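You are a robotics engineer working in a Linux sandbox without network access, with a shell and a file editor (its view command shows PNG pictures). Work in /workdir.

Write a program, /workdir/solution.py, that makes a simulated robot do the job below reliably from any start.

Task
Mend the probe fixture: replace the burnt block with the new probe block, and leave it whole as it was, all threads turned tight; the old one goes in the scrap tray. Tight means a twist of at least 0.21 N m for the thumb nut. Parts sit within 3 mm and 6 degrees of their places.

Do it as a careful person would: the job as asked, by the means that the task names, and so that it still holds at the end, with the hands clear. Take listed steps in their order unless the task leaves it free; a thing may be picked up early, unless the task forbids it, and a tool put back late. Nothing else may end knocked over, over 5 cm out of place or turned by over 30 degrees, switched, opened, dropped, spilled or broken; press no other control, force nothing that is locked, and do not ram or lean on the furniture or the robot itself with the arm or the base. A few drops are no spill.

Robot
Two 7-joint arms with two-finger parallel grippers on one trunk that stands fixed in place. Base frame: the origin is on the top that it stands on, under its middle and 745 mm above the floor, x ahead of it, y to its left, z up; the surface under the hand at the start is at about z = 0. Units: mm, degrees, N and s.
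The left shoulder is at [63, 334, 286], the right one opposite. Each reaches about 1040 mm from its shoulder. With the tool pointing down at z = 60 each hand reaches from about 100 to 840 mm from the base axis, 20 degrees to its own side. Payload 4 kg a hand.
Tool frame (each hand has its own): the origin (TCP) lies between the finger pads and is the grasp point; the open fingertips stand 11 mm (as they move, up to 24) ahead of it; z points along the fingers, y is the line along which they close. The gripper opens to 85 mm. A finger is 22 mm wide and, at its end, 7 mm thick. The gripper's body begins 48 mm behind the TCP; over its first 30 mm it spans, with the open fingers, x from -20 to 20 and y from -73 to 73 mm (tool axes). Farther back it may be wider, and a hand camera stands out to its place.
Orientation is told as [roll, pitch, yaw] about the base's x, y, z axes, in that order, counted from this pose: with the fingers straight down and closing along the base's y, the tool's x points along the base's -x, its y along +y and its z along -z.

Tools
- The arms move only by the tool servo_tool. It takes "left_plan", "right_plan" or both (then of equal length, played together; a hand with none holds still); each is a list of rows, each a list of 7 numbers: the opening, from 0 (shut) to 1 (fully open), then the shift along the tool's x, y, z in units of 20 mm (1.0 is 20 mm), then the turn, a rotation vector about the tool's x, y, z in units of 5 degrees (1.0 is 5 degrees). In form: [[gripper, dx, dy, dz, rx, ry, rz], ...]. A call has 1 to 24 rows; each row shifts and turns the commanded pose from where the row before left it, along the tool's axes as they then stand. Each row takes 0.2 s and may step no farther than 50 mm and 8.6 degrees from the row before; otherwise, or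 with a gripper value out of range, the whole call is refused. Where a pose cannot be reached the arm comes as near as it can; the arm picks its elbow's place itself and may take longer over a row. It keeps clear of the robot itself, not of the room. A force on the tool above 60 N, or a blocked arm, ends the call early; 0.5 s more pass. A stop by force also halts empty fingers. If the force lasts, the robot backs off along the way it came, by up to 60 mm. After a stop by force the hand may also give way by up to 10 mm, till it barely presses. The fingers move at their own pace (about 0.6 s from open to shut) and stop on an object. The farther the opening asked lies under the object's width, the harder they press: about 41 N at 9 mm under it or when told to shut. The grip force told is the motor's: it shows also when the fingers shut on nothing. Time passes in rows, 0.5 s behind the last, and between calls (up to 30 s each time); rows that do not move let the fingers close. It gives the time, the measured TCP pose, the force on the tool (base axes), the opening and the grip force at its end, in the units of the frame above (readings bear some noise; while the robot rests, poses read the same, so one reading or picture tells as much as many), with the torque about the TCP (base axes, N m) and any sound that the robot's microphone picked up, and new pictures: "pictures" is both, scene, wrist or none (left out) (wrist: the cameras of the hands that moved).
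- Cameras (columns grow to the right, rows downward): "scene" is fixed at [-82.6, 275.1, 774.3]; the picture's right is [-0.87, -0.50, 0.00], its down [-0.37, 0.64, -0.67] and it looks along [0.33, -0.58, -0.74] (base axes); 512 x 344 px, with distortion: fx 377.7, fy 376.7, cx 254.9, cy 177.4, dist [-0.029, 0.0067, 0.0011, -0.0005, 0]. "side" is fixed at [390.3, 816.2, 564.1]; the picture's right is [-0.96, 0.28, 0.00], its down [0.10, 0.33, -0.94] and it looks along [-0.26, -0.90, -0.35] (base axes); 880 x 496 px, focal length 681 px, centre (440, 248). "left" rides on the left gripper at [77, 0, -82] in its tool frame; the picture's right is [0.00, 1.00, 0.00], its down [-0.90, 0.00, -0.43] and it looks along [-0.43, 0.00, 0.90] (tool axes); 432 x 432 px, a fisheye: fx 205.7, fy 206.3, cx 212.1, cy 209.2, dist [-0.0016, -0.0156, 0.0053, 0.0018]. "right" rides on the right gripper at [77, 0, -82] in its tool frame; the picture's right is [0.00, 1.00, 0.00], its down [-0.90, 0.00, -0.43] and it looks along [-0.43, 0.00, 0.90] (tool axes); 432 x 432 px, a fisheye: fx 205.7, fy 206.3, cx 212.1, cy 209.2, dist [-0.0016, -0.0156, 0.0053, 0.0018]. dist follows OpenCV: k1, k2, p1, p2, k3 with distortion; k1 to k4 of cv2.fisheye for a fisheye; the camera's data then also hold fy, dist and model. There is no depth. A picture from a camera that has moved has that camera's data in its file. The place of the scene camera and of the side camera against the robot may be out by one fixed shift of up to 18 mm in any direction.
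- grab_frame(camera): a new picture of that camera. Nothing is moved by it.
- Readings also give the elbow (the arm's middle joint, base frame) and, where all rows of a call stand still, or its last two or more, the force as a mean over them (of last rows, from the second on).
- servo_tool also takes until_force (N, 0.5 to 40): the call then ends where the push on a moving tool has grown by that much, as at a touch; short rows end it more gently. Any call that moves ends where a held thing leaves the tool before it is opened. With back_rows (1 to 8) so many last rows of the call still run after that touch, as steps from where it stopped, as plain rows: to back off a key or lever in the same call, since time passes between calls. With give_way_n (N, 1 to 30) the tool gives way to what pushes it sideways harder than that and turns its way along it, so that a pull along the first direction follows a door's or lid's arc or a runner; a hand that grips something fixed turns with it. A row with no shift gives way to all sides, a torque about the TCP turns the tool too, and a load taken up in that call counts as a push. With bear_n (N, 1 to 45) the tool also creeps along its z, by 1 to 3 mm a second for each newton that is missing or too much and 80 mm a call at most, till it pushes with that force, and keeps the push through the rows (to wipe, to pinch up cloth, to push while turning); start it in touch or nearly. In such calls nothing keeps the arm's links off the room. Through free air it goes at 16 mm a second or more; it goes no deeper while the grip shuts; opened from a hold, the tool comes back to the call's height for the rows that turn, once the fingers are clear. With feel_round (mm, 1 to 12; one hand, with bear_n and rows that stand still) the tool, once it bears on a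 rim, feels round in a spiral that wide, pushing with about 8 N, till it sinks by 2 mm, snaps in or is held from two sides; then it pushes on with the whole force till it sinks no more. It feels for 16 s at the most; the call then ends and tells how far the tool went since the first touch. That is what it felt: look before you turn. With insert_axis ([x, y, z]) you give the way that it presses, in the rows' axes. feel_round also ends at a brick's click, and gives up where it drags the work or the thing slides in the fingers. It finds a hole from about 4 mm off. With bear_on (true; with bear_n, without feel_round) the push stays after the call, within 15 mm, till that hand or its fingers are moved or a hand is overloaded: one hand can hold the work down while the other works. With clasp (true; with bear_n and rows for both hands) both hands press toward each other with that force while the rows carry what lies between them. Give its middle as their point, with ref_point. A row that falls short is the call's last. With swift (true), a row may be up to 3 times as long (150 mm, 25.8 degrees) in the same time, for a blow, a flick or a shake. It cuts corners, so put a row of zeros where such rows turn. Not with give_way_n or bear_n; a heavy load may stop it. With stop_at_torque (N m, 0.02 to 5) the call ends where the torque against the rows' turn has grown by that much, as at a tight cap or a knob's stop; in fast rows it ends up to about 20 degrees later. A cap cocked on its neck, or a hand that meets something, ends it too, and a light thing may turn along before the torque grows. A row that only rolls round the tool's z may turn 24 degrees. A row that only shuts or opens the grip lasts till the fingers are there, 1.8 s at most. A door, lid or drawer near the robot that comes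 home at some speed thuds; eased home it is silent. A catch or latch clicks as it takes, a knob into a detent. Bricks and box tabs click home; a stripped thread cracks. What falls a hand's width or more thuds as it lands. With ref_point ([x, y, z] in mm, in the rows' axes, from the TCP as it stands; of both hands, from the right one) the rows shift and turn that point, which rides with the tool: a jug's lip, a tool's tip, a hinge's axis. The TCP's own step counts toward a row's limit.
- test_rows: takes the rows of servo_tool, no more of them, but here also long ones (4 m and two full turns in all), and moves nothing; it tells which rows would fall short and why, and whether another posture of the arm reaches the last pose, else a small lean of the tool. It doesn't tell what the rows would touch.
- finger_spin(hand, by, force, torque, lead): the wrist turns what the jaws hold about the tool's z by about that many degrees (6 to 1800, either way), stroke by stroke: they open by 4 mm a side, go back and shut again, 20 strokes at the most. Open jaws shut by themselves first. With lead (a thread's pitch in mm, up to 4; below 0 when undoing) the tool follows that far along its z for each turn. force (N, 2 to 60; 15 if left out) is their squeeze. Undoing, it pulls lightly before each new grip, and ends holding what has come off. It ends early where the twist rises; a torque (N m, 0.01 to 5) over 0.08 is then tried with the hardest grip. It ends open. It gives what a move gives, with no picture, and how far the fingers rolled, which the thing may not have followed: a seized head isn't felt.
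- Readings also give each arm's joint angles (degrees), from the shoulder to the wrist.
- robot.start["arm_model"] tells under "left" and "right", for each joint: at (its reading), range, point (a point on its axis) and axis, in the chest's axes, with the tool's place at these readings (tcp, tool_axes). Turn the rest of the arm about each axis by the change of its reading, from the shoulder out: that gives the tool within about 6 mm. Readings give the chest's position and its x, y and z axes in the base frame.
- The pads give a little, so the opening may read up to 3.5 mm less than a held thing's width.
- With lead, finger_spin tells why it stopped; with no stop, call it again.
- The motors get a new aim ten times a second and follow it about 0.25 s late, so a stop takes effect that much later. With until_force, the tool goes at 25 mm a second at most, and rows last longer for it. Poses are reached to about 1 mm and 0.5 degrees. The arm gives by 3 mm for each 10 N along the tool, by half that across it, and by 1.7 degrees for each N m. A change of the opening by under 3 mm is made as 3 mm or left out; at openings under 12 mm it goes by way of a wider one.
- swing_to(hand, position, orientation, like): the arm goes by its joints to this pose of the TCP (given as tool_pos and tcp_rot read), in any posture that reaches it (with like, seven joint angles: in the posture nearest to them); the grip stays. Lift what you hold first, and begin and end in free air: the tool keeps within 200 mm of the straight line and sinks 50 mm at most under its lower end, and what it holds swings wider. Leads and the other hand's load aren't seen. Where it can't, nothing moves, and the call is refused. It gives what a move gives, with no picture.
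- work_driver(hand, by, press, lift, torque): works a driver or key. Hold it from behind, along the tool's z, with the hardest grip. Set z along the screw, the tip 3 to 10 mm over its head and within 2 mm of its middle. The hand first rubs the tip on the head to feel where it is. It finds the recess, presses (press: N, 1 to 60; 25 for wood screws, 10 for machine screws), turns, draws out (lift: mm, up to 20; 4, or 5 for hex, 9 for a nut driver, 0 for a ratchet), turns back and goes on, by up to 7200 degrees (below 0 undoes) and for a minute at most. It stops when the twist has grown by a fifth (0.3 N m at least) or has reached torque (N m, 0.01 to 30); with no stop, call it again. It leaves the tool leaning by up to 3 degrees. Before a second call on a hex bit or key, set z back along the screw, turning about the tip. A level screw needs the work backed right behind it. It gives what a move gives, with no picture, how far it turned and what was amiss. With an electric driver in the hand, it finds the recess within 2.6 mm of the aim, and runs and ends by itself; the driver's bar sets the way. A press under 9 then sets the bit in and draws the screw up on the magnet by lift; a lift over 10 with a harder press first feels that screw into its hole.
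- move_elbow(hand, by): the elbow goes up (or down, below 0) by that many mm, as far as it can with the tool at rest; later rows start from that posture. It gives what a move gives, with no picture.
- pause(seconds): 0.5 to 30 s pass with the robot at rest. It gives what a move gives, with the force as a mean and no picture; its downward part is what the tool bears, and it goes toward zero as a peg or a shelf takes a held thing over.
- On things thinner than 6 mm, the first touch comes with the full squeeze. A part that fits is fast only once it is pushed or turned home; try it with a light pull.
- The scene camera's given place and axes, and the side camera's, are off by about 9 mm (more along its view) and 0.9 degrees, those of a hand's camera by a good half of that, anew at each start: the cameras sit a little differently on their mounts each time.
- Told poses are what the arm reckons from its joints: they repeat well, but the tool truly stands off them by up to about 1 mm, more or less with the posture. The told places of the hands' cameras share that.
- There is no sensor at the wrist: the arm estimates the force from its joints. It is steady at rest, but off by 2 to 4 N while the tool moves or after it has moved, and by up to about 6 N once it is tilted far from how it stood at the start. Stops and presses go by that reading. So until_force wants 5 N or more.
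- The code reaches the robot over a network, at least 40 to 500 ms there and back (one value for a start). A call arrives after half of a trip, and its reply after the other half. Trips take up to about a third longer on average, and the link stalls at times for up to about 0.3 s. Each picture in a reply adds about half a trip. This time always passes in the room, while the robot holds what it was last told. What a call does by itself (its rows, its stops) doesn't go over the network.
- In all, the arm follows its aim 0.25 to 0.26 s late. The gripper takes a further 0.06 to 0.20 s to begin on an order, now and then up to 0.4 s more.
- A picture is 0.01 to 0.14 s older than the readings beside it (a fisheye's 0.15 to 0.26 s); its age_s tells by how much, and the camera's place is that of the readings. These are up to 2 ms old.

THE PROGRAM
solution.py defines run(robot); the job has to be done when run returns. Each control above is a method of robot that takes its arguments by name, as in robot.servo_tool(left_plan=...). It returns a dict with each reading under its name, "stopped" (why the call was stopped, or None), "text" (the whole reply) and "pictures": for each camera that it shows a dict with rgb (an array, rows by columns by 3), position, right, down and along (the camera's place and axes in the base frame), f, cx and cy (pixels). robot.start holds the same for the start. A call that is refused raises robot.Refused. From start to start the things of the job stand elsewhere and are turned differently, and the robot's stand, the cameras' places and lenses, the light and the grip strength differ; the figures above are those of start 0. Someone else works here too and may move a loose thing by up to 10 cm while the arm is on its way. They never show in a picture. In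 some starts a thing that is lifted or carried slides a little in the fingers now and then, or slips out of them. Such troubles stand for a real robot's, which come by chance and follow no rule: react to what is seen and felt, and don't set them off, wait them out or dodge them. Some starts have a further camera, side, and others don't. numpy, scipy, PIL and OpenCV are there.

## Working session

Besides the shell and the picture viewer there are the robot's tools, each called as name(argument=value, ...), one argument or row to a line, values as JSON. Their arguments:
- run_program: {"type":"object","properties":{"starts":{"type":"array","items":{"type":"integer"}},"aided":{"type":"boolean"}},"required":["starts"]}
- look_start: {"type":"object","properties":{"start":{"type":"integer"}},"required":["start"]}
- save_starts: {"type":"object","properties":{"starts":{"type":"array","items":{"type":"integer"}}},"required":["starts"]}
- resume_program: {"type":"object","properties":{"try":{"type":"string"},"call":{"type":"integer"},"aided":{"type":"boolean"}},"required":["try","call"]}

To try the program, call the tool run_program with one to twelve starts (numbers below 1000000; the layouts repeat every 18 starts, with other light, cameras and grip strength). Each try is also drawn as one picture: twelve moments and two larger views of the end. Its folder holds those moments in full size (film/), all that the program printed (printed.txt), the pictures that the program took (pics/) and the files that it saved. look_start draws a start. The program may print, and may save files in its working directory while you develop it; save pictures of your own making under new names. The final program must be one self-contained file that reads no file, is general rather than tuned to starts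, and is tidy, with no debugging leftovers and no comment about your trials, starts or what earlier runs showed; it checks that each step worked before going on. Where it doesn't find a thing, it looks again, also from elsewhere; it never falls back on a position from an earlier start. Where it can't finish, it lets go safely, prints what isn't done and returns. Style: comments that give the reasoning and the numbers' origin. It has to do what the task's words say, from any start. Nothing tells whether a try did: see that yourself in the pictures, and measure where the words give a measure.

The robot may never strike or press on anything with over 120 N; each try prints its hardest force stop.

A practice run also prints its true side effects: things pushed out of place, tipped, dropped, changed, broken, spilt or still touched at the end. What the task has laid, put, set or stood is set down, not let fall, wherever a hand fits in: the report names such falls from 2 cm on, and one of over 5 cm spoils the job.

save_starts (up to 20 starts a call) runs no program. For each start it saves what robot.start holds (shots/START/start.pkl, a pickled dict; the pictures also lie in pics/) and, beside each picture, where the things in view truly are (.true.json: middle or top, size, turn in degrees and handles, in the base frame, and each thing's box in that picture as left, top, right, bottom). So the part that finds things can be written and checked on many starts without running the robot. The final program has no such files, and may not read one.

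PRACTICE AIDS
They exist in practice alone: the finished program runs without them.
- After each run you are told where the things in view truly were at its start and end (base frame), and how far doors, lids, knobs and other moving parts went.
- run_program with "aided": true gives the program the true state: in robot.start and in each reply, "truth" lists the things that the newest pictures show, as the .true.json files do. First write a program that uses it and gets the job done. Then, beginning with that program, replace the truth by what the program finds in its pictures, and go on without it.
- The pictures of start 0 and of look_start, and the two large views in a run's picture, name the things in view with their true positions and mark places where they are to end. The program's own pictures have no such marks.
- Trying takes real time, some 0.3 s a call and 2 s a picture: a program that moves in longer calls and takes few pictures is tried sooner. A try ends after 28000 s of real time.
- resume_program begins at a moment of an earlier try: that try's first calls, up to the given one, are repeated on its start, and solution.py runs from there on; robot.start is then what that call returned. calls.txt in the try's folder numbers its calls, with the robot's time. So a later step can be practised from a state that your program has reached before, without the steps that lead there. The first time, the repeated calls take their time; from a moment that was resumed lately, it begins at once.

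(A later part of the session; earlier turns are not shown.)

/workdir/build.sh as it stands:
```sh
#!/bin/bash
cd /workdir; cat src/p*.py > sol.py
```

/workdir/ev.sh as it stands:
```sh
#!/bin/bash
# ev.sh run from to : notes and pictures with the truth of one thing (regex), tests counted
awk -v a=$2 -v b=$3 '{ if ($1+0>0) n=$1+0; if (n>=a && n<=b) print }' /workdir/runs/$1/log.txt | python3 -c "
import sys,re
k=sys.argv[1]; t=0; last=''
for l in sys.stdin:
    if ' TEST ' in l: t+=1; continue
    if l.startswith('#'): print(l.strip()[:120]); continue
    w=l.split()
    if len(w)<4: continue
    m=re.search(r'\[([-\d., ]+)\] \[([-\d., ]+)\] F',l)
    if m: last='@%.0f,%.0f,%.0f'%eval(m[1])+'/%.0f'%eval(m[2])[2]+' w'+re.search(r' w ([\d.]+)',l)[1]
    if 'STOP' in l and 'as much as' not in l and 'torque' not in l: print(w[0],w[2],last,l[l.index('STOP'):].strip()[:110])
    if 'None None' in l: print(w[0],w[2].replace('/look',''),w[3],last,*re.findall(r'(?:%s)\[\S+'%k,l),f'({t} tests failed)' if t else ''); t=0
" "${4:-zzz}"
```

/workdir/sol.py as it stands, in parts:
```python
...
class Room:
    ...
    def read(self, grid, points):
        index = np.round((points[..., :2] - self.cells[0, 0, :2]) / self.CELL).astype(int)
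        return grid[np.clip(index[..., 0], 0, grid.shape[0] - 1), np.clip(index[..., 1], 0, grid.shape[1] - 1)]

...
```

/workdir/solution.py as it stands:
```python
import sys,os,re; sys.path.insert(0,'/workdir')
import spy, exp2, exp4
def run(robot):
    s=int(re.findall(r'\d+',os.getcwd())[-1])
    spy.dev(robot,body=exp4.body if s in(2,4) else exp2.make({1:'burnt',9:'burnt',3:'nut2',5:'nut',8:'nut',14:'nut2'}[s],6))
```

```bash
cd /workdir; sed -n 331,630p src/p7_job.py; cat spy.py
```

```text
        if not self.holds(arm, thing):
            thing.place = None
            raise Trouble(f"the fingers closed to {arm.width:.0f} mm on the {thing.name}")
        held = thing.pose.inverse() @ arm.pose
        if thing.shape.disc:  # from here on a nut's axes are the hand's
            held, grip = (flat(0, 0, 0, -pose.yaw) @ pose for pose in (held, grip))
        # The fingers centre the thing and square it up; only its place along them is as seen.
        thing.grip = Pose(held.p * [1, 0, 1], grip.R)
        self.lift(arm, thing)

    def lift(self, arm, thing):
        """Lifts the gripped thing to a hover, slowly as long as it may be on a stud or caught."""
        source, start, thing.place, thing.tried = thing.place, arm.aim, "hand", []
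        hover = self.above(start, self.load(arm), self.room.heights(self.bodies()))
        if source == "mat":
            thing.stops.append(thing.pose.p)
        elif arm.feel_to(hover.moved(-10 * UP), 15):
            arm.feel_to(start, TOUCH)
            arm.grip(arm.width + SPARE / 2)
            threaded = thing.shape is NUT and norm(thing.pose.p - self.seat(thing).p) < 12
            thing.place = "stud" if threaded else source if source == "fixture" else None
            raise Trouble(f"the {thing.name} does not come free")
        arm.follow([hover])

    # -- Threads

    def stroke_range(self, arm, nut):
        """How far the hand can roll on its stud, clockwise and anticlockwise of where it is.

        The span is a multiple of 30 degrees, so that the fingers meet the nut's twelve flats.
        """
        limits = []
        for way in (-1, 1):
            angles = list(itertools.takewhile(
                lambda a: abs(arm.twist(arm.aim) + a) < 140 and self.effort(arm, nut, arm.aim.spun(a)) < np.inf,
                range(way * 10, way * 181, way * 10)))
            limits.append(next((a for a in angles[::-1] if arm.obstacle([arm.aim.spun(a / 2), arm.aim.spun(a)]) is None), 0))
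        span = min((limits[1] - limits[0]) // 30 * 30, 180)
        if span < 60:
            nut.unfit.add(arm)
            raise Trouble("the hand has no room to turn the nut")
        low = np.clip(-arm.twist(arm.aim) - span / 2, limits[0], limits[1] - span)
        return low, low + span

    def stroke(self, arm, angle, rise, squeeze, back=True, **options):
        """Shuts on the nut and turns it, then opens and turns back. Gives why it stopped, if it did."""
        arm.opening = NUT.size[1] - squeeze
        rows = arm.still() + arm.roll(angle, rise)
        if back:
            arm.opening = NUT.size[1] + SPARE / 2
            rows += arm.still() + arm.roll(-angle)
        return arm.play(rows, **options)

    def unscrew(self, arm, nut):
        """Turns a nut off its thread and ends holding it."""
        low, high = self.stroke_range(arm, nut)
        arm.play(arm.roll(low))
        nut.place, left = "stud", max(NUT_TRAVEL - (nut.pose.p[2] - SEAT[NUT]) / LEAD, 0)
        # Most of a turn too many does no harm, as the free nut spins on the stud's tip.
        count = int(np.ceil((left + 250) / (high - low)))
        for i in range(count):
            rise = LEAD * np.clip(left - i * (high - low), 0, high - low)
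            stopped = self.stroke(arm, high - low, rise, 14, back=i < count - 1)
            if stopped:
                raise Trouble(stopped)
            nut.pose = nut.pose.moved(rise * UP)

    def tighten(self, arm):
        """Turns the nut by small steps with the hardest grip. True once it is tight.

        At rest the torque reads steadily. A weak hand may slip before it reads enough; that shows
        as the nut's corners push the fingers apart, and takes well over the twist asked for.
        """
        arm.grip(0)
        narrowest = arm.width
        for _ in range(15):
            arm.play(arm.roll(-3))
            narrowest = min(narrowest, arm.width)
            if arm.reading("ft_torque")[2] >= TIGHT or arm.width > narrowest + 0.8:
                arm.play(arm.roll(-3))  # one step more for a margin
                debug("tight", arm.reading("ft_torque")[2], arm.width - narrowest)
                return True
        return False

    def screw_on(self, arm, nut):
        """Turns the nut, which rests on its stud's tip, down and tight."""
        lowest = SEAT[NUT] + NUT_GAP + fingertip(NUT.size[1] - 1)
        centre = hand_down(*nut.pose.p[:2], lowest + NUT_TRAVEL * LEAD, arm.aim.yaw)
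        arm.follow([centre])
        low, high = self.stroke_range(arm, nut)
        arm.play(arm.roll(high))
        arm.grip(NUT.size[1] - 7)
        if not self.holds(arm, nut):
            nut.place = None
            raise Trouble("the nut has not stayed on its stud")
        turned, tight = 0, False
        while not tight:
            if turned > 1.5 * NUT_TRAVEL:
                raise Trouble("the nut turns and turns without coming tight")
            # At first the hand sinks 1 mm more than the thread, to press the nut into its start.
            sink = np.clip(arm.aim.p[2] - lowest, 0, (high - low) * LEAD + (turned < 300))
            stopped = self.stroke(arm, low - high, -sink, 7, stop_at_torque=SNUG)
            if stopped and "torque" not in stopped:
                raise Trouble(stopped)
            angle = (centre.yaw + high - arm.pose.yaw + 20) % 360 - 20
            turned += angle if stopped else high - low
            nut.pose = self.seat(nut).moved(max(NUT_TRAVEL - turned, 0) * LEAD * UP)
            if stopped or turned > NUT_TRAVEL + 200:
                if stopped:  # a stop may also be the reading's noise; back by whole flats, and try it
                    arm.grip(NUT.size[1] + SPARE / 2)
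                    arm.play(arm.roll(angle // 30 * 30))
                tight = self.tighten(arm)
                debug("turned", turned, tight)
                arm.grip(NUT.size[1] + SPARE / 2)
                if not tight:
                    turned += 45
                    arm.follow(arm.arc(arm.aim, centre.spun(high).at_height(max(arm.aim.p[2], lowest))))
        if turned < NUT_TRAVEL - 450:
            raise Trouble(f"the nut jammed after {turned:.0f} degrees")
        nut.pose, nut.place = self.seat(nut), "fixture"

    # -- Putting down

    def measure_grip(self, arm, thing):
        """Measures how the thing sits in the fingers. Gives the picture, with the thing left out."""
        view = arm.look()
        if not self.holds(arm, thing):
            raise Trouble(f"the {thing.name} has slipped out")
        spread = [0.7, 0.5, 3, 0, 2, 0] if thing.shape.disc else [6, 1.5, 3, 1, 5, 1.5]
        fits = []
        # The fingers let it slide between them and tip about the line along which they close.
        for shift, drop, tip in itertools.product((0, 8, -8), (0, 5), (0, 9, -9)):
            fits.append(fit_pose([view], thing.shape, view.tool.nudged([shift, 0, drop, 0, tip, 0]) @ thing.grip.inverse(), spread))
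            if fits[-1][1] > 0.75:
                break
        pose, agree = max(fits, key=lambda fit: fit[1])
        change = (view.tool @ thing.grip.inverse()).inverse() @ pose; debug("grip", thing.name, np.round(change.p, 1), np.round(turn_of(change.R), 1), round(agree, 2), len(fits))
        if agree > 0.5:
            thing.grip = pose.inverse() @ view.tool
        view.clear &= ~view.cover((view.tool @ thing.grip.inverse())(thing.shape.hull), 4)
        return view

    def underside(self, arm, thing):
        return (arm.pose @ thing.grip.inverse()).p[2]

    def let_go(self, arm, thing, pose, place):
        arm.grip(max(self.opening(thing, arm.aim), arm.width + SPARE / 3))
        thing.pose, thing.place = pose, place

    def rise(self, arm, least=25):
        """Lifts the hand clear. While a part is lost that is higher than it can lean on the fixture."""
        if any(thing.place is None for thing in self.things):
            least = max(least, 125 - arm.aim.p[2])
        arm.follow([self.above(arm.aim, self.load(arm), self.room.heights(self.bodies()), least)])

    def lower_onto(self, arm, thing, target):
        """Lowers the held thing till it touches. Gives how far above the target that was."""
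        tool = target @ thing.grip
        hover = self.above(tool, self.load(arm), self.room.heights(self.bodies()), 10)
        arm.follow([tool.at_height(max(hover.p[2], arm.aim.p[2]))])
        arm.feel_to(tool.moved(-5 * UP), TOUCH)
        return self.underside(arm, thing) - target.p[2]

    def set_aside(self, arm, thing):
        """Sets the held thing on bare mat, where an arm can take it home from."""
        anywhere = [(cost, spot.spun(spin)) for cost, spot in self.spots(thing, [arm]) for spin in thing.shape.symmetry]
        for options in (self.stations(arm, thing), anywhere):
            index, keys = self.carry(arm, thing, thing.grip, options)
            if keys:
                break
        else:
            raise Trouble(f"there is no room to set the {thing.name} down")
        arm.follow(keys, CARRYING)
        spot = options[index][1]
        self.review(self.measure_grip(arm, thing))
        if headroom(spot(thing.shape.hull), self.bodies(), 5) < 0 or self.lower_onto(arm, thing, spot) > 7:  # the plate is 10 thick
            thing.stops.append(spot.p)
            raise Trouble(f"something lies where the {thing.name} was to go")
        self.let_go(arm, thing, spot, None if thing.shape in ON_EDGE else "mat")  # from its edge it rolls or tips
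        if spot.tilt > 10:
            arm.feel_to(arm.aim.moved(NEAR * spot.R[:, 2]), 15)
        self.rise(arm)
        if thing.place:
            self.remeasure(thing, self.look(arm))

    def put_home(self, arm, thing):
        index, keys = self.carry(arm, thing, thing.grip, self.targets(thing))
        if keys is None:
            thing.direct = False
            return
        arm.follow(keys, CARRYING)
        view = self.measure_grip(arm, thing)
        if thing.home == "fixture":
            self.remeasure_fixture(view)
        elif not self.remeasure(self.tray, view):
            print("The scrap tray has been moved.")
            return
        target = self.targets(thing)[index][1]
        if self.effort(arm, thing, target @ thing.grip) == np.inf:
            thing.direct = False
            raise Trouble(f"the {thing.name} has slid in the fingers and is gripped anew")
        short = self.lower_onto(arm, thing, target)
        debug("short", round(short, 1))
        for options in ({}, {"feel_round": 4}):  # it may stand on a stud's tip or on the shoulder under it
            if short > 2.5 and thing.home == "fixture":
                arm.press(**options)
                short = self.underside(arm, thing) - target.p[2]
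                debug("felt", round(short, 1))
        if short > (2.5 if thing.home == "fixture" else 6):
            thing.direct = False
            raise Trouble(f"the {thing.name} does not go all the way down and is gripped anew")
        self.let_go(arm, thing, target, "stud" if thing.shape is NUT else thing.home)
        if thing.shape is NUT:
            self.screw_on(arm, thing)
        self.rise(arm)
        pose, agree = fit_pose([self.look(arm)], thing.shape, thing.pose, [2, 2, 2, 1, 1, 2])
        debug("check", thing.name, np.round((thing.pose.inverse() @ pose).p, 1), np.round(thing.pose.gap(pose), 1), round(agree, 2))
        if thing.shape is not NUT and (agree < 0.4 or norm(pose.p - thing.pose.p) > 5):
            thing.place = None
            raise Trouble(f"the {thing.name} is not seen where it was put")

    # -- The whole

    def back_off(self, thing):
        """After a trouble: takes stock of what the hand holds, and lifts it clear."""
        arm = self.active
        if thing.place == "hand" and not self.holds(arm, thing):
            thing.pose, thing.place = arm.pose @ thing.grip.inverse(), None
        if thing.place != "hand":
            arm.grip(max(arm.opening, arm.width + SPARE / 2 * (arm.width > arm.opening + 2)))
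        self.rise(arm, least=0)

    def bring(self, thing, goal):
        """Gets a thing to the mat or its home, whatever befalls it on the way."""
        troubles = []
        for _ in range(30):
            if thing.place == goal:
                print(f"The {thing.name} is {'in' if goal == 'tray' else 'on'} the {goal}.")
                return
            try:
                if goal == "tray" and self.tray.place is None:
                    self.search(self.tray)
                elif thing.place is None:
                    self.search(thing)
                elif thing.place != "hand":
                    self.pick(thing, goal)
                elif thing.direct:
                    self.put_home(self.active, thing)
                else:
                    self.set_aside(self.active, thing)
            except Trouble as trouble:
                print(f"Trouble with the {thing.name}: {trouble}.")
                with contextlib.suppress(Trouble):
                    self.back_off(thing)
                troubles.append(str(trouble))
                if troubles.count(str(trouble)) == 5:
                    break
        raise Trouble(f"the {thing.name} could not be brought to the {goal}")

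    def mend(self):
        self.survey()
        for thing in (*self.nuts, self.plate):
            self.bring(thing, "mat")
        for thing in (self.burnt, self.fresh, self.plate, *self.nuts):
            self.bring(thing, thing.home)

    def finish(self):
        """Leaves the hand empty and clear. A part that is still held is set down, if need be right below."""
        arm, thing = self.active, self.held
        if thing:
            with contextlib.suppress(Trouble):
                self.set_aside(arm, thing)
        with contextlib.suppress(Trouble):
            if self.held:
                arm.feel_to(arm.aim.at_height(0), TOUCH)
                self.let_go(arm, thing, arm.pose @ thing.grip.inverse(), "astray")
            if arm:
                self.rise(arm)
                self.retire(arm)


def run(robot):
    job = Job(robot)
    try:
        job.mend()
    except Trouble as trouble:
        print(f"Giving up: {trouble}.")
    job.finish()
    undone = [thing for thing in job.things if thing.home and thing.place != thing.home]
    for thing in undone:
        print(f"Not done: the {thing.name} has not been {'tightened' if thing.shape is NUT else 'put in its place'}.")
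    if not undone:
        print("The fixture is mended.")
import sys, os, time, pickle, builtins, traceback, random, numpy as np
class Spy:
    def __init__(s,robot):
        s.r=robot; s.start=robot.start; s.Refused=robot.Refused; s.f=open('log.txt','w'); s.n=0; s.t=0; s.truth={}; s.rp=open('replies.pkl','wb'); pickle.dump(dict(robot.start),s.rp)
        s.limit=1100; s.t0=time.time(); s.drop=0; s.job=None; s.dropped={}; s.rng=random.Random(os.getcwd()); s.only=''; s.most=2
    def log(s,*a): s.f.write(' '.join(map(str,a))+'\n'); s.f.flush()
    def inject(s,name,kw,fr):
        """dev only: opens the fingers in mid-carry, to collect falls for testing the recovery"""
        th=s.job and s.job.held
        if not(s.drop and th and name=='servo_tool' and fr[-1]=='follow' and len(fr)==2 and fr[0] in('put_home','set_aside')) or s.only not in th.name: return None
        k=next(k for k in kw if k.endswith('plan')); rows=kw[k]; key=(id(th),fr[0])
        if len(rows)<4 or s.dropped.get(key,0)>=s.most or s.rng.random()>s.drop: return None
        s.dropped[key]=s.dropped.get(key,0)+1
        # a row near the fixture is the more telling
        a=s.job.active; p=a.aim; w=[]
        for r in rows:
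            p=p.nudged(np.multiply(r[1:],[20,20,20,5,5,5])); w.append(1+4*(np.linalg.norm((p.p-s.job.fixture.p)[:2])<130))
        i=s.rng.choices(range(len(rows)),w)[0]; i=max(i-1,0); o=(th.shape.size[1]+6)/85
        new=rows[:i]+[[o]+r[1:] for r in rows[i:i+2]]
        s.r.servo_tool(**{k:new}); r=dict(s.r.servo_tool(**{k:[[o,0,0,0,0,0,0]]}))
        r[k[:-5]+'_grip_width']=th.shape.size[1]-12; r['stopped']='INJECTED drop %d'%sum(s.dropped.values()); return r
    def __getattr__(s,name):
        def call(**kw):
            if s.n>s.limit or time.time()-s.t0>s.limit*1.1: raise RuntimeError('dev limit')
            s.n+=1; fr=[f.name for f in traceback.extract_stack()[:-1] if f.filename.endswith('sol.py') and not f.name.startswith('<') and f.name not in('__call__','run','mend','bring','play')]
            try: r=s.inject(name,kw,fr) or getattr(s.r,name)(**kw)
            except s.Refused as e: s.log(s.n,name,'REFUSED',e); raise
            pickle.dump((name,r),s.rp); s.rp.flush()
            h='left' if 'left_plan' in kw or 'left' in (kw.get('camera'),kw.get('hand')) else 'right'
            o={k:v for k,v in kw.items() if not k.endswith('plan') and k not in('camera','hand','position','orientation','like')}
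            if name=='test_rows':
                if 'every row' not in r['text']: s.log(s.n,'/'.join(fr),'TEST',r['text'][:260].replace('\n',' '))
            else:
                s.t=r.get('time',s.t)
                tr=''
                if 'truth' in r:
                    for t in r['truth']:
                        if 'centre' in t and name=='grab_frame' and t['name'][:5] in('thumb','guide','probe','burnt','scrap'):
                            tr+=f" {t['name'].split()[0]}{t['centre']}{t['yaw']:.0f}/{t['tilt']}".replace(', ',',').replace('.0,',',').replace('.0]',']')
                snd=[f'{k}={v}' for k,v in r.items() if 'sound' in k or 'heard' in k]
                s.log(s.n,s.t,'/'.join(fr),h[0],len(kw.get(h+'_plan',[])),o or '',r.get(h+'_tool_pos'),r.get(h+'_tcp_rot'),'F',r.get(h+'_wrist_force'),'Tz',r.get(h+'_ft_torque',[0,0,0])[2],'w',r.get(h+'_grip_width'),'STOP '+r['stopped'] if r['stopped'] else '',*snd,tr)
            return r
        return call
def dev(robot,quiet=True,body=None,drop=0,only='',most=2):
    sys.path.insert(0,'/workdir'); import shutil; shutil.copy('/workdir/sol.py','sol_used.py'); import sol
    spy=Spy(robot); spy.drop,spy.only,spy.most=drop,only,most; t0=time.time(); notes=[]
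    def pr(*a):
        m=' '.join(map(str,a)); spy.log('##',m)
        if (not quiet or m.startswith(('Trouble','Not','The fixture','Giving')) or 'moved' in m) and 'INJECTED' not in m: notes.append(f'[{spy.n}] '+m.replace('Trouble with the ','')[:110])
    sol.print=pr; sol.debug=lambda *a: spy.log('#.',*a)
    init=sol.Job.__init__
    def i2(self,r): init(self,r); spy.job=self
    sol.Job.__init__=i2
    try: (body or sol.run)(spy)
    except Exception: spy.log(traceback.format_exc()); notes.append(traceback.format_exc()[-160:])
    j=spy.job; pickle.dump({a.name:a.mount for a in j.arms},open('mount.pkl','wb'))
    builtins.print('\n'.join(notes[:3]+notes[3:][-3:] if quiet else notes)); builtins.print('sim',spy.t,'real',round(time.time()-t0),'injected',sum(spy.dropped.values()))
```

```bash
cd /workdir; ./build.sh && cp sol.py solution.py; python3 -c "import ast;ast.parse(open('solution.py').read())"; nproc
```

```text
2
```

run_program(
  starts=[18,22,26,27],
)

```text
start 18: the program ran to its end; ended at 833 s after 306 calls; force stops 0; side effects: none; picture: runs/030_start18/film.png
truly, at the start (base frame, mm): probe block middle [124.0, -62.0, 15.0], turned -50.0 degrees; guide plate middle [177.0, -265.0, 45.0], turned -90.0 degrees; thumb nut middle [177.0, -203.0, 58.0], turned -90.0 degrees; thumb nut middle [177.0, -327.0, 58.0], turned -90.0 degrees; burnt block middle [177.0, -265.0, 39.0], turned -90.0 degrees; scrap tray top [133.0, -581.0, 4.0], turned -98.0 degrees; small pin carton middle [537.0, -765.0, 50.0], turned -89.0 degrees; small probe carton middle [547.0, 155.0, 50.0], turned -86.0 degrees; leaflet middle [453.0, -294.0, 133.0], turned -104.0 degrees; scrap tray middle [133.0, -581.0, 20.0], turned -98.0 degrees
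truly, at the end (base frame, mm): probe block middle [177.0, -266.0, 39.0], turned -90.0 degrees; guide plate middle [177.0, -266.0, 45.0], turned -90.0 degrees; thumb nut middle [177.0, -203.0, 58.0], turned -156.0 degrees; thumb nut middle [177.0, -327.0, 58.0], turned 170.0 degrees; burnt block middle [136.0, -572.0, 19.0], turned -98.0 degrees; scrap tray top [133.0, -581.0, 4.0], turned -98.0 degrees; long red sleeve middle [165.0, 329.0, 20.0], turned -90.0 degrees; long red sleeve middle [165.0, 361.0, 20.0], turned -90.0 degrees; long red sleeve middle [129.0, 329.0, 20.0], turned -90.0 degrees; long red sleeve middle [129.0, 361.0, 20.0], turned -90.0 degrees; leaflet middle [386.0, 565.0, 133.0], turned -90.0 degrees; small probe carton middle [547.0, 155.0, 50.0], turned -86.0 degrees
The thumb nut is on the mat.
The thumb nut is on the mat.
The guide plate is on the mat.
The scrap tray has been moved.
The burnt block is in the tray.
The probe block is on the fixture.
The guide plate is on the fixture.
The thumb nut is on the fixture.
The thumb nut is on the fixture.
The fixture is mended.

start 22: the program ran to its end; ended at 620 s after 252 calls; force stops 0; side effects: none; picture: runs/030_start22/film.png
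truly, at the start (base frame, mm): probe block middle [250.0, 361.0, 15.0], turned -3.0 degrees; guide plate middle [177.0, 135.0, 45.0], turned -90.0 degrees; thumb nut middle [177.0, 197.0, 58.0], turned -90.0 degrees; thumb nut middle [177.0, 73.0, 58.0], turned -90.0 degrees; burnt block middle [177.0, 135.0, 39.0], turned -90.0 degrees; scrap tray top [118.0, -132.0, 4.0], turned -93.0 degrees; leaflet middle [467.0, 78.0, 133.0], turned -102.0 degrees; small probe carton middle [547.0, 555.0, 50.0], turned -86.0 degrees; scrap tray middle [118.0, -132.0, 20.0], turned -93.0 degrees; long red sleeve middle [165.0, 729.0, 20.0], turned -90.0 degrees; leaflet middle [385.0, 965.0, 133.0], turned -90.0 degrees; long red sleeve middle [165.0, 761.0, 20.0], turned -90.0 degrees; long red sleeve middle [129.0, 729.0, 20.0], turned -90.0 degrees
truly, at the end (base frame, mm): probe block middle [177.0, 136.0, 39.0], turned 90.0 degrees; guide plate middle [178.0, 136.0, 45.0], turned -90.0 degrees; thumb nut middle [177.0, 197.0, 58.0], turned -172.0 degrees; thumb nut middle [177.0, 73.0, 58.0], turned -167.0 degrees; burnt block middle [119.0, -130.0, 19.0], turned -93.0 degrees; scrap tray top [118.0, -132.0, 4.0], turned -93.0 degrees; scrap tray middle [118.0, -132.0, 20.0], turned -93.0 degrees; small pin carton middle [537.0, -365.0, 50.0], turned -89.0 degrees; leaflet middle [467.0, 78.0, 133.0], turned -102.0 degrees
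The thumb nut is on the mat.
The thumb nut is on the mat.
The guide plate is on the mat.
The burnt block is in the tray.
The probe block is on the fixture.
The guide plate is on the fixture.
The thumb nut is on the fixture.
The thumb nut is on the fixture.
The fixture is mended.

start 26: the program ran to its end; ended at 732 s after 345 calls; force stops 0; side effects: none; picture: runs/030_start26/film.png
truly, at the start (base frame, mm): probe block middle [46.0, 114.0, 15.0], turned -166.0 degrees; guide plate middle [177.0, -65.0, 45.0], turned -90.0 degrees; thumb nut middle [177.0, -3.0, 58.0], turned -90.0 degrees; thumb nut middle [177.0, -127.0, 58.0], turned -90.0 degrees; burnt block middle [177.0, -65.0, 39.0], turned -90.0 degrees; scrap tray top [197.0, -371.0, 4.0], turned -95.0 degrees; small pin carton middle [537.0, -565.0, 50.0], turned -89.0 degrees; leaflet middle [372.0, 11.0, 133.0], turned -73.0 degrees; scrap tray middle [197.0, -371.0, 20.0], turned -95.0 degrees
truly, at the end (base frame, mm): probe block middle [177.0, -64.0, 39.0], turned -90.0 degrees; guide plate middle [177.0, -66.0, 45.0], turned -90.0 degrees; thumb nut middle [177.0, -3.0, 58.0], turned 167.0 degrees; thumb nut middle [177.0, -127.0, 58.0], turned -136.0 degrees; burnt block middle [196.0, -372.0, 19.0], turned -94.0 degrees; scrap tray top [197.0, -371.0, 4.0], turned -95.0 degrees; small probe carton middle [547.0, 355.0, 50.0], turned -86.0 degrees; leaflet middle [372.0, 11.0, 133.0], turned -73.0 degrees; long red sleeve middle [165.0, 529.0, 20.0], turned -90.0 degrees; long red sleeve middle [129.0, 529.0, 20.0], turned -90.0 degrees
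The thumb nut is on the mat.
The thumb nut is on the mat.
The guide plate is on the mat.
The burnt block is in the tray.
The probe block is on the fixture.
The guide plate is on the fixture.
The thumb nut is on the fixture.
Trouble with the thumb nut: the thumb nut does not go all the way down and is gripped anew.
Trouble with the thumb nut: the thumb nut does not go all the way down and is gripped anew.
The thumb nut is on the fixture.
The fixture is mended.

start 27: the program ran to its end; ended at 728 s after 297 calls; force stops 0; side effects: none; picture: runs/030_start27/film.png
truly, at the start (base frame, mm): probe block middle [73.0, 166.0, 15.0], turned 47.0 degrees; guide plate middle [127.0, -15.0, 45.0], turned -90.0 degrees; thumb nut middle [127.0, 47.0, 58.0], turned -90.0 degrees; thumb nut middle [127.0, -77.0, 58.0], turned -90.0 degrees; burnt block middle [127.0, -15.0, 39.0], turned -90.0 degrees; scrap tray top [212.0, -315.0, 4.0], turned -103.0 degrees; leaflet middle [346.0, 55.0, 133.0], turned -103.0 degrees; small pin carton middle [487.0, -515.0, 50.0], turned -89.0 degrees; scrap tray middle [212.0, -315.0, 20.0], turned -103.0 degrees
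truly, at the end (base frame, mm): probe block middle [126.0, -14.0, 39.0], turned 90.0 degrees; guide plate middle [127.0, -16.0, 45.0], turned -90.0 degrees; thumb nut middle [127.0, 47.0, 58.0], turned 178.0 degrees; thumb nut middle [127.0, -77.0, 58.0], turned 178.0 degrees; burnt block middle [212.0, -315.0, 19.0], turned -103.0 degrees; scrap tray top [212.0, -315.0, 4.0], turned -103.0 degrees; leaflet middle [346.0, 55.0, 133.0], turned -103.0 degrees; small probe carton middle [497.0, 405.0, 50.0], turned -86.0 degrees
The thumb nut is on the mat.
The thumb nut is on the mat.
The guide plate is on the mat.
The burnt block is in the tray.
The probe block is on the fixture.
The guide plate is on the fixture.
The thumb nut is on the fixture.
Trouble with the thumb nut: the arm fell short.
The thumb nut is on the fixture.
The fixture is mended.
```

View /workdir/runs/030_start27/film.png

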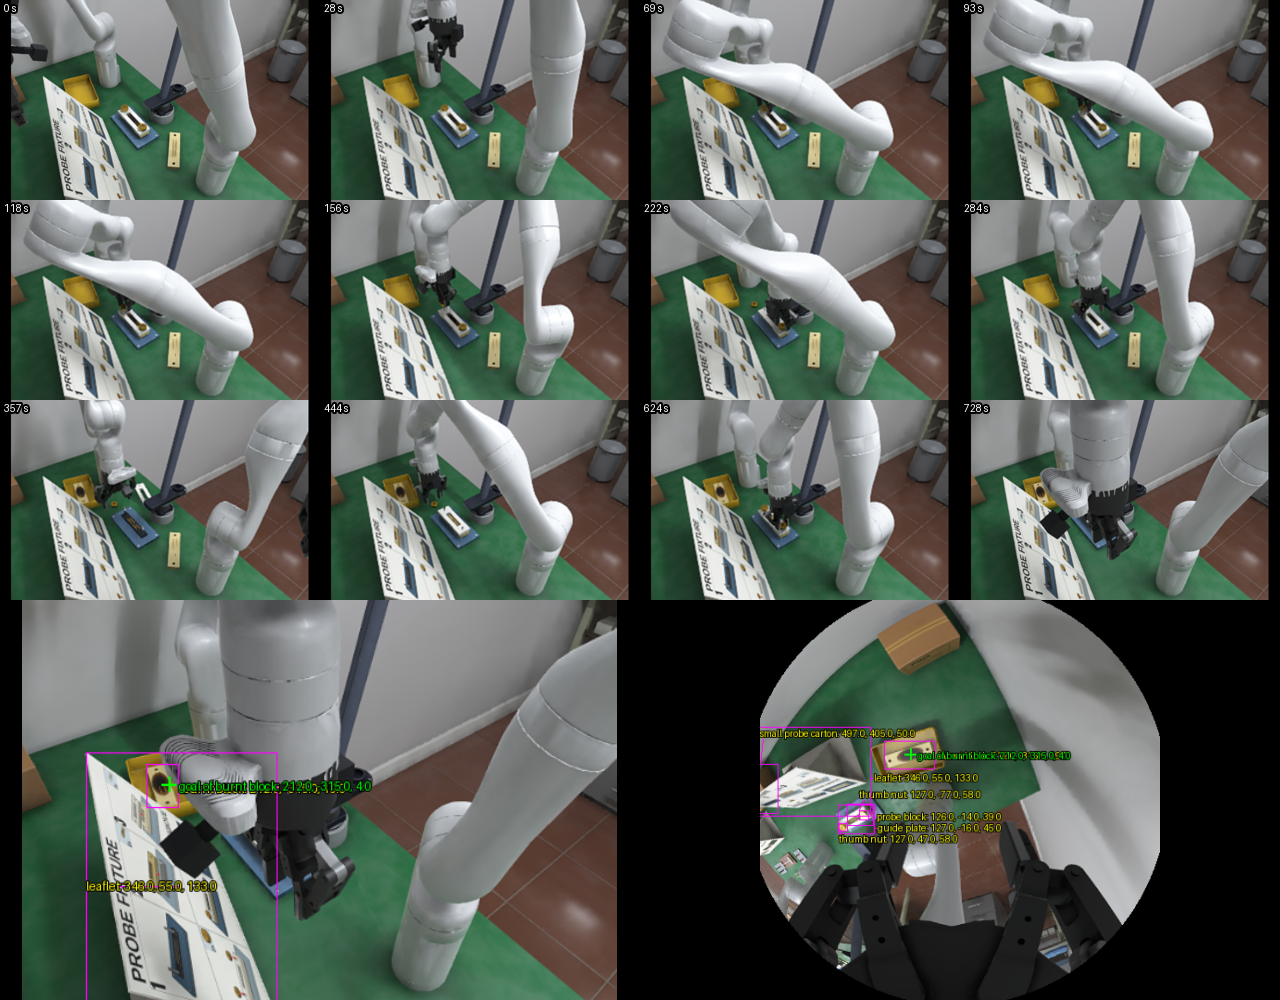

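```bash
cd /workdir; cat elb.py; cat lg.sh sm.sh; ls runs | grep 029; grep -n "stand_up" runs/029_start8/log.txt | cut -c1-200 | head -40
```

```text
import sys,replay,re
run,a,b=sys.argv[1],int(sys.argv[2]),int(sys.argv[3])
r=replay.Fake(run,10**9); L={}
for l in open(f'runs/{run}/log.txt'):
    w=l.split()
    if w and w[0].isdigit() and len(w)>3 and 'TEST' not in l: L[int(w[0])]=w
for n in range(a,b+1):
    if n in L and L[n][5]!='None':
        h={'l':'left','r':'right'}[L[n][3]]; rep=r.R[n-1][1]
        print(n,L[n][2][-22:],[round(x) for x in rep[h+'_joint angles']],[round(x) for x in rep[h+'_elbow']],[round(x) for x in rep[h+'_tool_pos']],[round(x) for x in rep[h+'_tcp_rot']],(rep['stopped'] or '')[28:60])
#!/bin/bash
# lg.sh run_start from to [width]
awk -v a=$2 -v b=$3 '{ if ($1+0>0) n=$1+0; if (n>=a && n<=b) print }' /workdir/runs/$1/log.txt | sed 's/, /,/g; s/stopped in row//; s/(left hand)//; s/(right hand)//; s/; the commanded pose[a-zA-Z ,'"'"']*//; s/the force on the tool changed by as much as was asked/force/; s/hand would fall short//' | cut -c1-${4:-200}
#!/bin/bash
# sm.sh run from to thing : one line per examination / action
./ev.sh $1 $2 $3 "$4" | python3 -c "
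import sys,re
last=''
for l in sys.stdin:
    l=l.rstrip()
    if re.match(r'#\. (depth|faces|fixture|between|flipped|grip)',l): continue
    if 'search/watch' in l and 'STOP' not in l: last=l; continue
    if l.startswith('#. locate') and last:
        w=last.split(); print(w[0],w[2],' '.join(w[5:])[:70],'=>',l[10:].replace('burnt block','').replace('probe block','').replace('guide plate','')); last=''; continue
    print(re.sub(' +',' ',l)[:140])
"
029_start1
029_start14
029_start2
029_start3
029_start4
029_start5
029_start8
029_start9
152:150 297.3 pick/stand_up/follow l 7  [24.4, -129.6, 70.4] [-0.1, -0.1, 44.8] F [0.0, -0.7, -2.4] Tz -0.27 w 40.8  
153:151 297.3 pick/stand_up/look/look l 0  None None F None Tz 0 w None   probe[46,114,15]-166/0 guide[177,-65,45]-90/0 thumb[177,-3,58]-90/0 thumb[16,-137,8]93/180 burnt[177,-65,39]-90/0 scrap[197,-3
156:152 299.5 pick/stand_up/follow l 7  [23.8, -129.5, 48.5] [-0.3, 43.8, 44.6] F [1.1, -0.5, -2.6] Tz -0.19 w 40.8  
157:153 301.3 pick/stand_up/feel_to l 6 {'until_force': 9.0} [23.1, -129.2, 27.0] [-0.2, 43.9, 44.6] F [0.7, -0.6, -1.6] Tz -0.12 w 40.8  
158:154 302.6 pick/stand_up/grip l 2  [23.1, -129.2, 27.2] [-0.2, 43.9, 44.6] F [0.7, -0.4, -1.2] Tz -0.11 w 29.2  
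159:155 304.4 pick/stand_up/follow l 6  [23.5, -129.5, 48.7] [25.3, 37.0, 83.5] F [1.3, -0.5, -3.0] Tz -0.09 w 29.2  
160:156 309.6 pick/stand_up/follow l 21  [30.1, -132.5, 54.2] [17.1, -40.2, -158.6] F [1.9, -1.6, -3.2] Tz -0.29 w 29.2 STOP stopped in row 20 (left hand): the arm was blocked (upper arm on something 
175:169 341.2 pick/stand_up/follow l 6  [25.2, -128.2, 70.6] [0.2, 0.2, 44.9] F [1.8, 0.4, -1.4] Tz -0.18 w 41.2  
176:170 342.0 pick/stand_up/follow l 1  [25.0, -128.1, 69.9] [0.2, 0.1, 44.8] F [1.8, 0.5, -1.4] Tz -0.17 w 41.2  
177:171 342.0 pick/stand_up/look/look l 0  None None F None Tz 0 w None   probe[46,114,15]-166/0 guide[177,-65,45]-90/0 thumb[177,-3,58]-90/0 thumb[17,-136,8]91/180 burnt[177,-65,39]-90/0 scrap[197,-3
180:172 344.5 pick/stand_up/follow l 7  [23.9, -128.5, 49.2] [0.0, 44.0, 44.8] F [0.7, 0.1, -3.1] Tz -0.07 w 41.2  
181:173 346.3 pick/stand_up/feel_to l 6 {'until_force': 9.0} [23.0, -129.0, 26.6] [0.1, 43.9, 44.9] F [1.6, -0.1, -1.5] Tz -0.09 w 41.2  
182:174 347.6 pick/stand_up/grip l 2  [23.5, -128.8, 26.4] [0.1, 43.9, 44.9] F [1.5, -0.4, -1.2] Tz -0.16 w 29.2  
183:175 349.4 pick/stand_up/follow l 6  [23.7, -128.5, 48.4] [26.0, 36.9, 83.7] F [2.0, 1.0, -2.7] Tz -0.32 w 29.2  
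184:176 351.3 pick/stand_up/follow l 6  [23.7, -128.8, 48.4] [43.2, 10.5, 124.0] F [1.7, -2.1, -2.2] Tz -0.39 w 29.2  
185:177 354.5 pick/stand_up/follow/raise_elbow l 0 {'by': 118.10000000000002} [23.6, -128.4, 48.7] [43.1, 10.5, 123.9] F [3.3, -1.4, -3.7] Tz -0.47 w 29.2  
186:178 358.1 pick/stand_up/follow l 15  [23.5, -128.3, 48.5] [0.0, -44.1, -135.2] F [1.3, -1.0, -2.4] Tz -0.24 w 29.2  
187:179 360.0 pick/stand_up/feel_to l 7 {'until_force': 9.0} [23.1, -129.0, 25.8] [0.4, -44.5, -135.5] F [3.9, 0.0, 5.0] Tz -0.26 w 29.2  
188:180 361.6 pick/stand_up/grip l 2  [23.1, -129.0, 25.8] [0.4, -44.5, -135.5] F [3.0, -1.2, -1.4] Tz -0.29 w 41.2  
189:181 363.3 pick/stand_up/follow l 6  [23.4, -128.5, 60.4] [25.7, -37.0, -173.8] F [0.1, -1.3, -2.9] Tz -0.14 w 41.2  
190:182 368.1 pick/stand_up/follow l 21  [23.0, -128.5, 60.7] [0.3, 43.9, 45.1] F [2.7, -0.6, -4.8] Tz -0.37 w 41.2  
191:183 370.2 pick/stand_up/follow l 8  [23.3, -129.0, 70.3] [-0.1, 0.1, 45.1] F [0.4, 1.0, -0.1] Tz 0.02 w 41.2  
```

```bash
cd /workdir; cat exp2.py; cat t11.py; cat replay.py | head -60
```

```text
# dev: takes parts off, then drops one again and again on its way between fixture and mat, and lets the program recover
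import sys,random,os,re; sys.path.insert(0,'/workdir')
import numpy as np
def make(which,rounds):
  def body(spy):
    import sol
    from sol import Trouble,UP,flat
    j=sol.Job(spy); j.survey(); rng=random.Random(os.getcwd()); res=[]
    w=which(int(re.findall(r'\d+',os.getcwd())[-1])) if callable(which) else which
    spy.log('#. CWD',os.getcwd())
    try:
        order={'nut':j.nuts[:1],'nut2':j.nuts[1:],'plate':[*j.nuts,j.plate],'burnt':[*j.nuts,j.plate],'fresh':[*j.nuts,j.plate]}[w]
        for t in order: j.bring(t,'mat')
        if w=='fresh': j.bring(j.burnt,'tray')
        th={'nut':j.nuts[0],'nut2':j.nuts[1],'plate':j.plate,'burnt':j.burnt,'fresh':j.fresh}[w]
        for k in range(rounds):
            th.stops=[]; home=th.home; th.home='fixture'
            if th.place=='fixture': j.bring(th,'mat')
            for _ in range(12):
                try:
                    if th.place=='hand': 
                        if th.direct: break
                        j.set_aside(j.active,th)
                    elif th.place is None: j.search(th)
                    else: j.pick(th,th.home)
                except Trouble as e: sol.print('Trouble',e); j.back_off(th)
            else: raise Trouble('loop')
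            arm=j.active
            i,keys=j.carry(arm,th,th.grip,j.targets(th)); th.home=home
            if keys is None: j.set_aside(arm,th); continue
            poses=sol.between(arm.aim,keys,sol.CARRYING,7.8); n=max(len(poses)-rng.choice([0,1,1,2,2,3,3,4,5,6]),1); rows=arm.rows(poses[:n]); out=rng.random()<.5 and w!='fresh' or w=='burnt'
            o=(th.shape.size[1]+6)/85
            try:
                if out:   # on the way out: from over its seat back along the way
                    arm.follow(keys,sol.CARRYING); back=poses[::-1][1:len(poses)-n+3] or poses[-1:]; rows=arm.rows(back)
                rows=rows[:-2]+[[o]+r[1:] for r in rows[-2:]]
                arm.play(rows)
            except Trouble: pass
            arm.opening=o*85; arm.play(arm.still(3))
            spy.log('#. DROP',k,np.round(arm.pose.p)); th.pose,th.place=arm.pose@th.grip.inverse(),None
            t0=spy.t; j.back_off(th)
            if w=='burnt': th.home='fixture'
            j.search(th)
            if th.place!='fixture': j.bring(th,'mat')
            th.home=home; res.append(round(spy.t-t0))
    except Trouble as e: res.append(str(e)[:80])
    print(w,res); j.finish()
  return body
# t11.py run n... : the pictures of these calls, left as is and right with the class map
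import sys,pickle,numpy as np,cv2,replay,sol
from sol import *
from devlib import rpy2R
from PIL import Image
class A: pass
def getviews(run,ns):
    r=replay.Fake(run,10**9); rd=dict(r.start); out={}; arms={h:A() for h in('left','right')}
    for h,a in arms.items(): a.mount=pickle.load(open(f'/workdir/runs/{run}/mount.pkl','rb'))[h]; a.casts=[]
    for i,(name,rep) in enumerate(r.R[:max(ns)]):
        rd.update({k:v for k,v in rep.items() if v is not None})
        if name=='grab_frame' and (i+1 in ns or i<60):
            cam=list(rep['pictures'])[0]; a=arms[cam]; a.pose=Pose(rd[cam+'_tool_pos'],rpy2R(rd[cam+'_tcp_rot'])); a.width=rd[cam+'_grip_width']
            out[i+1]=View(rep['pictures'][cam],a); out[i+1].truth=rep.get('truth')
    return [out[n] for n in ns]
if __name__=='__main__':
    rows=[]
    for v in getviews(sys.argv[1],[int(x) for x in sys.argv[2:]]):
        im=v.lens['rgb']; c=(im*0.35).astype(np.uint8); c[v.bleached]=(120,120,255); c[v.classes['yellow']]=(255,200,0); rows.append(np.vstack([im,c]))
    Image.fromarray(np.hstack(rows)).save('/tmp/a.png')
import pickle,importlib.util,sys
class Stop(BaseException): pass
class Fake:
    class Refused(Exception): pass
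    def __init__(s,run,upto):
        f=open(f'/workdir/runs/{run}/replies.pkl','rb'); s.start=pickle.load(f); s.R=[]; s.n=0; s.upto=upto; s.free=False
        try:
            while True: s.R.append(pickle.load(f))
        except EOFError: pass
    def __getattr__(s,name):
        def call(**kw):
            if s.free and name=='test_rows': return dict(text='every row is in reach',stopped=None)
            if s.n>=s.upto or s.n>=len(s.R) or s.R[s.n][0]!=name: raise Stop(s.n,name)
            s.n+=1; return s.R[s.n-1][1]
        return call
def replay(run,upto,used=True,quiet=True):
    """runs the program on the logged replies; gives (module, job) as they stood before call upto+1"""
    sp=importlib.util.spec_from_file_location('m',f'/workdir/runs/{run}/sol_used.py' if used else '/workdir/sol.py'); m=importlib.util.module_from_spec(sp); sp.loader.exec_module(m)
    if quiet: m.print=lambda *a:None
    r=Fake(run,upto); j=m.Job(r)
    try: j.mend()
    except Stop as e:
        if e.args[0]<upto: print('diverged',e.args)
    except m.Trouble as t: print('trouble',t)
    r.free=True; m.print=print
    return m,j
```

```bash
cd /workdir; python3 elb.py 029_start8 146 183; echo; grep -n "blocked" runs/029_start1/log.txt | cut -c1-260
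```

```text
146 set_aside/let_go/grip [107, 44, 18, 102, -22, 38, 13] [-22, 47, 586] [16, -137, 26] [0, 0, 90] 
147 set_aside/rise/follow [108, 41, 20, 101, -20, 41, 12] [-21, 62, 600] [15, -137, 51] [0, 0, 90] 
150 pick/stand_up/follow [100, 38, 8, 102, -8, 41, 48] [22, 75, 619] [24, -130, 70] [0, 0, 45] 
152 pick/stand_up/follow [33, 62, -54, 128, -20, -11, 95] [375, 136, 487] [24, -130, 48] [0, 44, 45] 
153 pick/stand_up/feel_to [33, 66, -53, 128, -17, -14, 96] [384, 126, 460] [23, -129, 27] [0, 44, 45] 
154 pick/stand_up/grip [33, 66, -53, 128, -17, -13, 96] [384, 127, 460] [23, -129, 27] [0, 44, 45] 
155 pick/stand_up/follow [32, 64, -57, 128, -32, -13, 78] [385, 140, 474] [24, -130, 49] [25, 37, 84] 
156 pick/stand_up/follow [24, 82, -78, 128, -68, -36, -12] [443, 169, 354] [30, -132, 54] [17, -40, -159] ): the arm was blocked (upper ar
157 back_off/rise/follow [24, 82, -78, 128, -68, -36, -12] [443, 169, 354] [30, -132, 54] [17, -40, -159] 
159 set_aside/follow [35, 72, -78, 114, -105, -47, 51] [391, 110, 424] [28, -131, 55] [19, -18, 162] 
160 ide/follow/raise_elbow [39, 60, -64, 114, -120, -31, 62] [346, 110, 502] [28, -131, 55] [19, -18, 162] 
161 set_aside/follow [29, 70, -62, 128, -46, -18, 126] [409, 146, 432] [23, -128, 39] [0, 44, 45] 
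163 side/lower_onto/follow [30, 69, -61, 128, -47, -17, 126] [404, 145, 442] [24, -128, 40] [0, 43, 45] 
164 ide/lower_onto/feel_to [30, 72, -60, 128, -45, -18, 125] [409, 141, 425] [24, -128, 27] [0, 43, 45] : the force on the tool changed 
165 set_aside/let_go/grip [30, 72, -60, 128, -45, -18, 125] [409, 141, 425] [24, -128, 27] [0, 43, 45] 
166 set_aside/rise/follow [30, 66, -60, 128, -48, -14, 124] [395, 148, 464] [24, -128, 52] [0, 43, 45] 
169 pick/stand_up/follow [112, 40, 28, 103, -26, 44, 64] [-38, 78, 608] [25, -128, 71] [0, 0, 45] 
170 pick/stand_up/follow [112, 40, 28, 103, -26, 44, 64] [-38, 77, 608] [25, -128, 70] [0, 0, 45] 
172 pick/stand_up/follow [30, 66, -59, 128, -39, -14, 116] [393, 145, 465] [24, -128, 49] [0, 44, 45] 
173 pick/stand_up/feel_to [31, 70, -58, 128, -36, -16, 116] [403, 136, 434] [23, -129, 27] [0, 44, 45] 
174 pick/stand_up/grip [31, 70, -58, 128, -36, -16, 116] [403, 136, 434] [24, -129, 26] [0, 44, 45] 
175 pick/stand_up/follow [29, 69, -62, 128, -50, -16, 98] [406, 150, 444] [24, -128, 48] [26, 37, 84] 
176 pick/stand_up/follow [25, 78, -72, 128, -63, -28, 70] [435, 164, 382] [24, -129, 48] [43, 10, 124] 
177 _up/follow/raise_elbow [34, 61, -52, 128, -7, -10, 7] [369, 134, 494] [24, -128, 49] [43, 10, 124] 
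178 pick/stand_up/follow [28, 71, -64, 128, -54, -19, -47] [414, 154, 430] [24, -128, 48] [0, -44, -135] 
179 pick/stand_up/feel_to [28, 76, -64, 128, -49, -22, -47] [425, 150, 394] [23, -129, 26] [0, -44, -136] 
180 pick/stand_up/grip [28, 76, -64, 128, -49, -22, -47] [425, 150, 393] [23, -129, 26] [0, -44, -136] 
181 pick/stand_up/follow [30, 64, -59, 128, -42, -12, -32] [389, 149, 477] [23, -128, 60] [26, -37, -174] 
182 pick/stand_up/follow [37, 55, -46, 128, 31, -10, 41] [338, 130, 531] [23, -128, 61] [0, 44, 45] 
183 pick/stand_up/follow [80, 40, -23, 102, 22, 42, 22] [115, 66, 609] [23, -129, 70] [0, 0, 45] 

876:930 1423.1 pick/approach/follow l 5  [398.3, 81.2, 85.3] [-2.6, 19.3, 84.8] F [0.8, -1.1, -3.4] Tz -0.25 w 62.4 STOP stopped in row 3 (left hand): the arm was blocked (upper arm on something outside); the commanded pose is now the measured one 
877:## Trouble stopped in row 3 (left hand): the arm was blocked (upper arm on something outside); the commanded pose is now the measured one
```

```bash
cd /workdir; python3 elb.py 029_start1 918 936; ./lg.sh 029_start1 924 931 200
```

```text
929 pick/approach/follow [-14, 49, -60, 124, -107, -28, 160] [365, 412, 564] [391, 76, 63] [0, 20, 104] 
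930 pick/approach/follow [-21, 84, -101, 119, -96, -77, 175] [446, 492, 336] [398, 81, 85] [-3, 19, 85] : the arm was blocked (upper arm
931 back_off/grip [-21, 84, -101, 119, -96, -77, 175] [446, 492, 336] [398, 81, 85] [-2, 19, 85] 
932 back_off/rise/follow [-21, 84, -101, 119, -96, -77, 175] [446, 492, 336] [398, 81, 85] [-2, 19, 85] 
933 oach/route/raise_elbow [-21, 84, -101, 119, -96, -77, 175] [446, 492, 336] [398, 81, 85] [-2, 19, 85] 
924 pick/approach/route/way/obstacle TEST left : row 3,4,5,6 (row 3: joint 6,7 at its end (1 is at the shoulder); short by 4.0 mm and 8.0 degrees; another posture of the arm reaches the last pose)
925 pick/approach/route/way/obstacle TEST left : row 3,4,5 (row 3: joint 7 at its end (1 is at the shoulder); short by 4.0 mm and 10.0 degrees; another posture of the arm reaches the last pose)
926 pick/approach/route/way/obstacle TEST left : row 3,4,5,6 (row 3: joint 7 at its end (1 is at the shoulder); short by 13.0 mm and 25.0 degrees; another posture of the arm reaches the last pose)
929 1420.2 pick/approach/follow l 24  [391.1,76.0,62.6] [0.1,20.0,104.0] F [-1.0,-1.2,-4.1] Tz 0.03 w 62.4  
930 1423.1 pick/approach/follow l 5  [398.3,81.2,85.3] [-2.6,19.3,84.8] F [0.8,-1.1,-3.4] Tz -0.25 w 62.4 STOP  3 : the arm was blocked (upper arm on something outside)
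## Trouble  3 : the arm was blocked (upper arm on something outside)
931 1424.2 back_off/grip l 2  [398.3,81.1,85.1] [-2.5,19.3,84.8] F [0.8,-1.2,-3.3] Tz -0.27 w 62.4  
```

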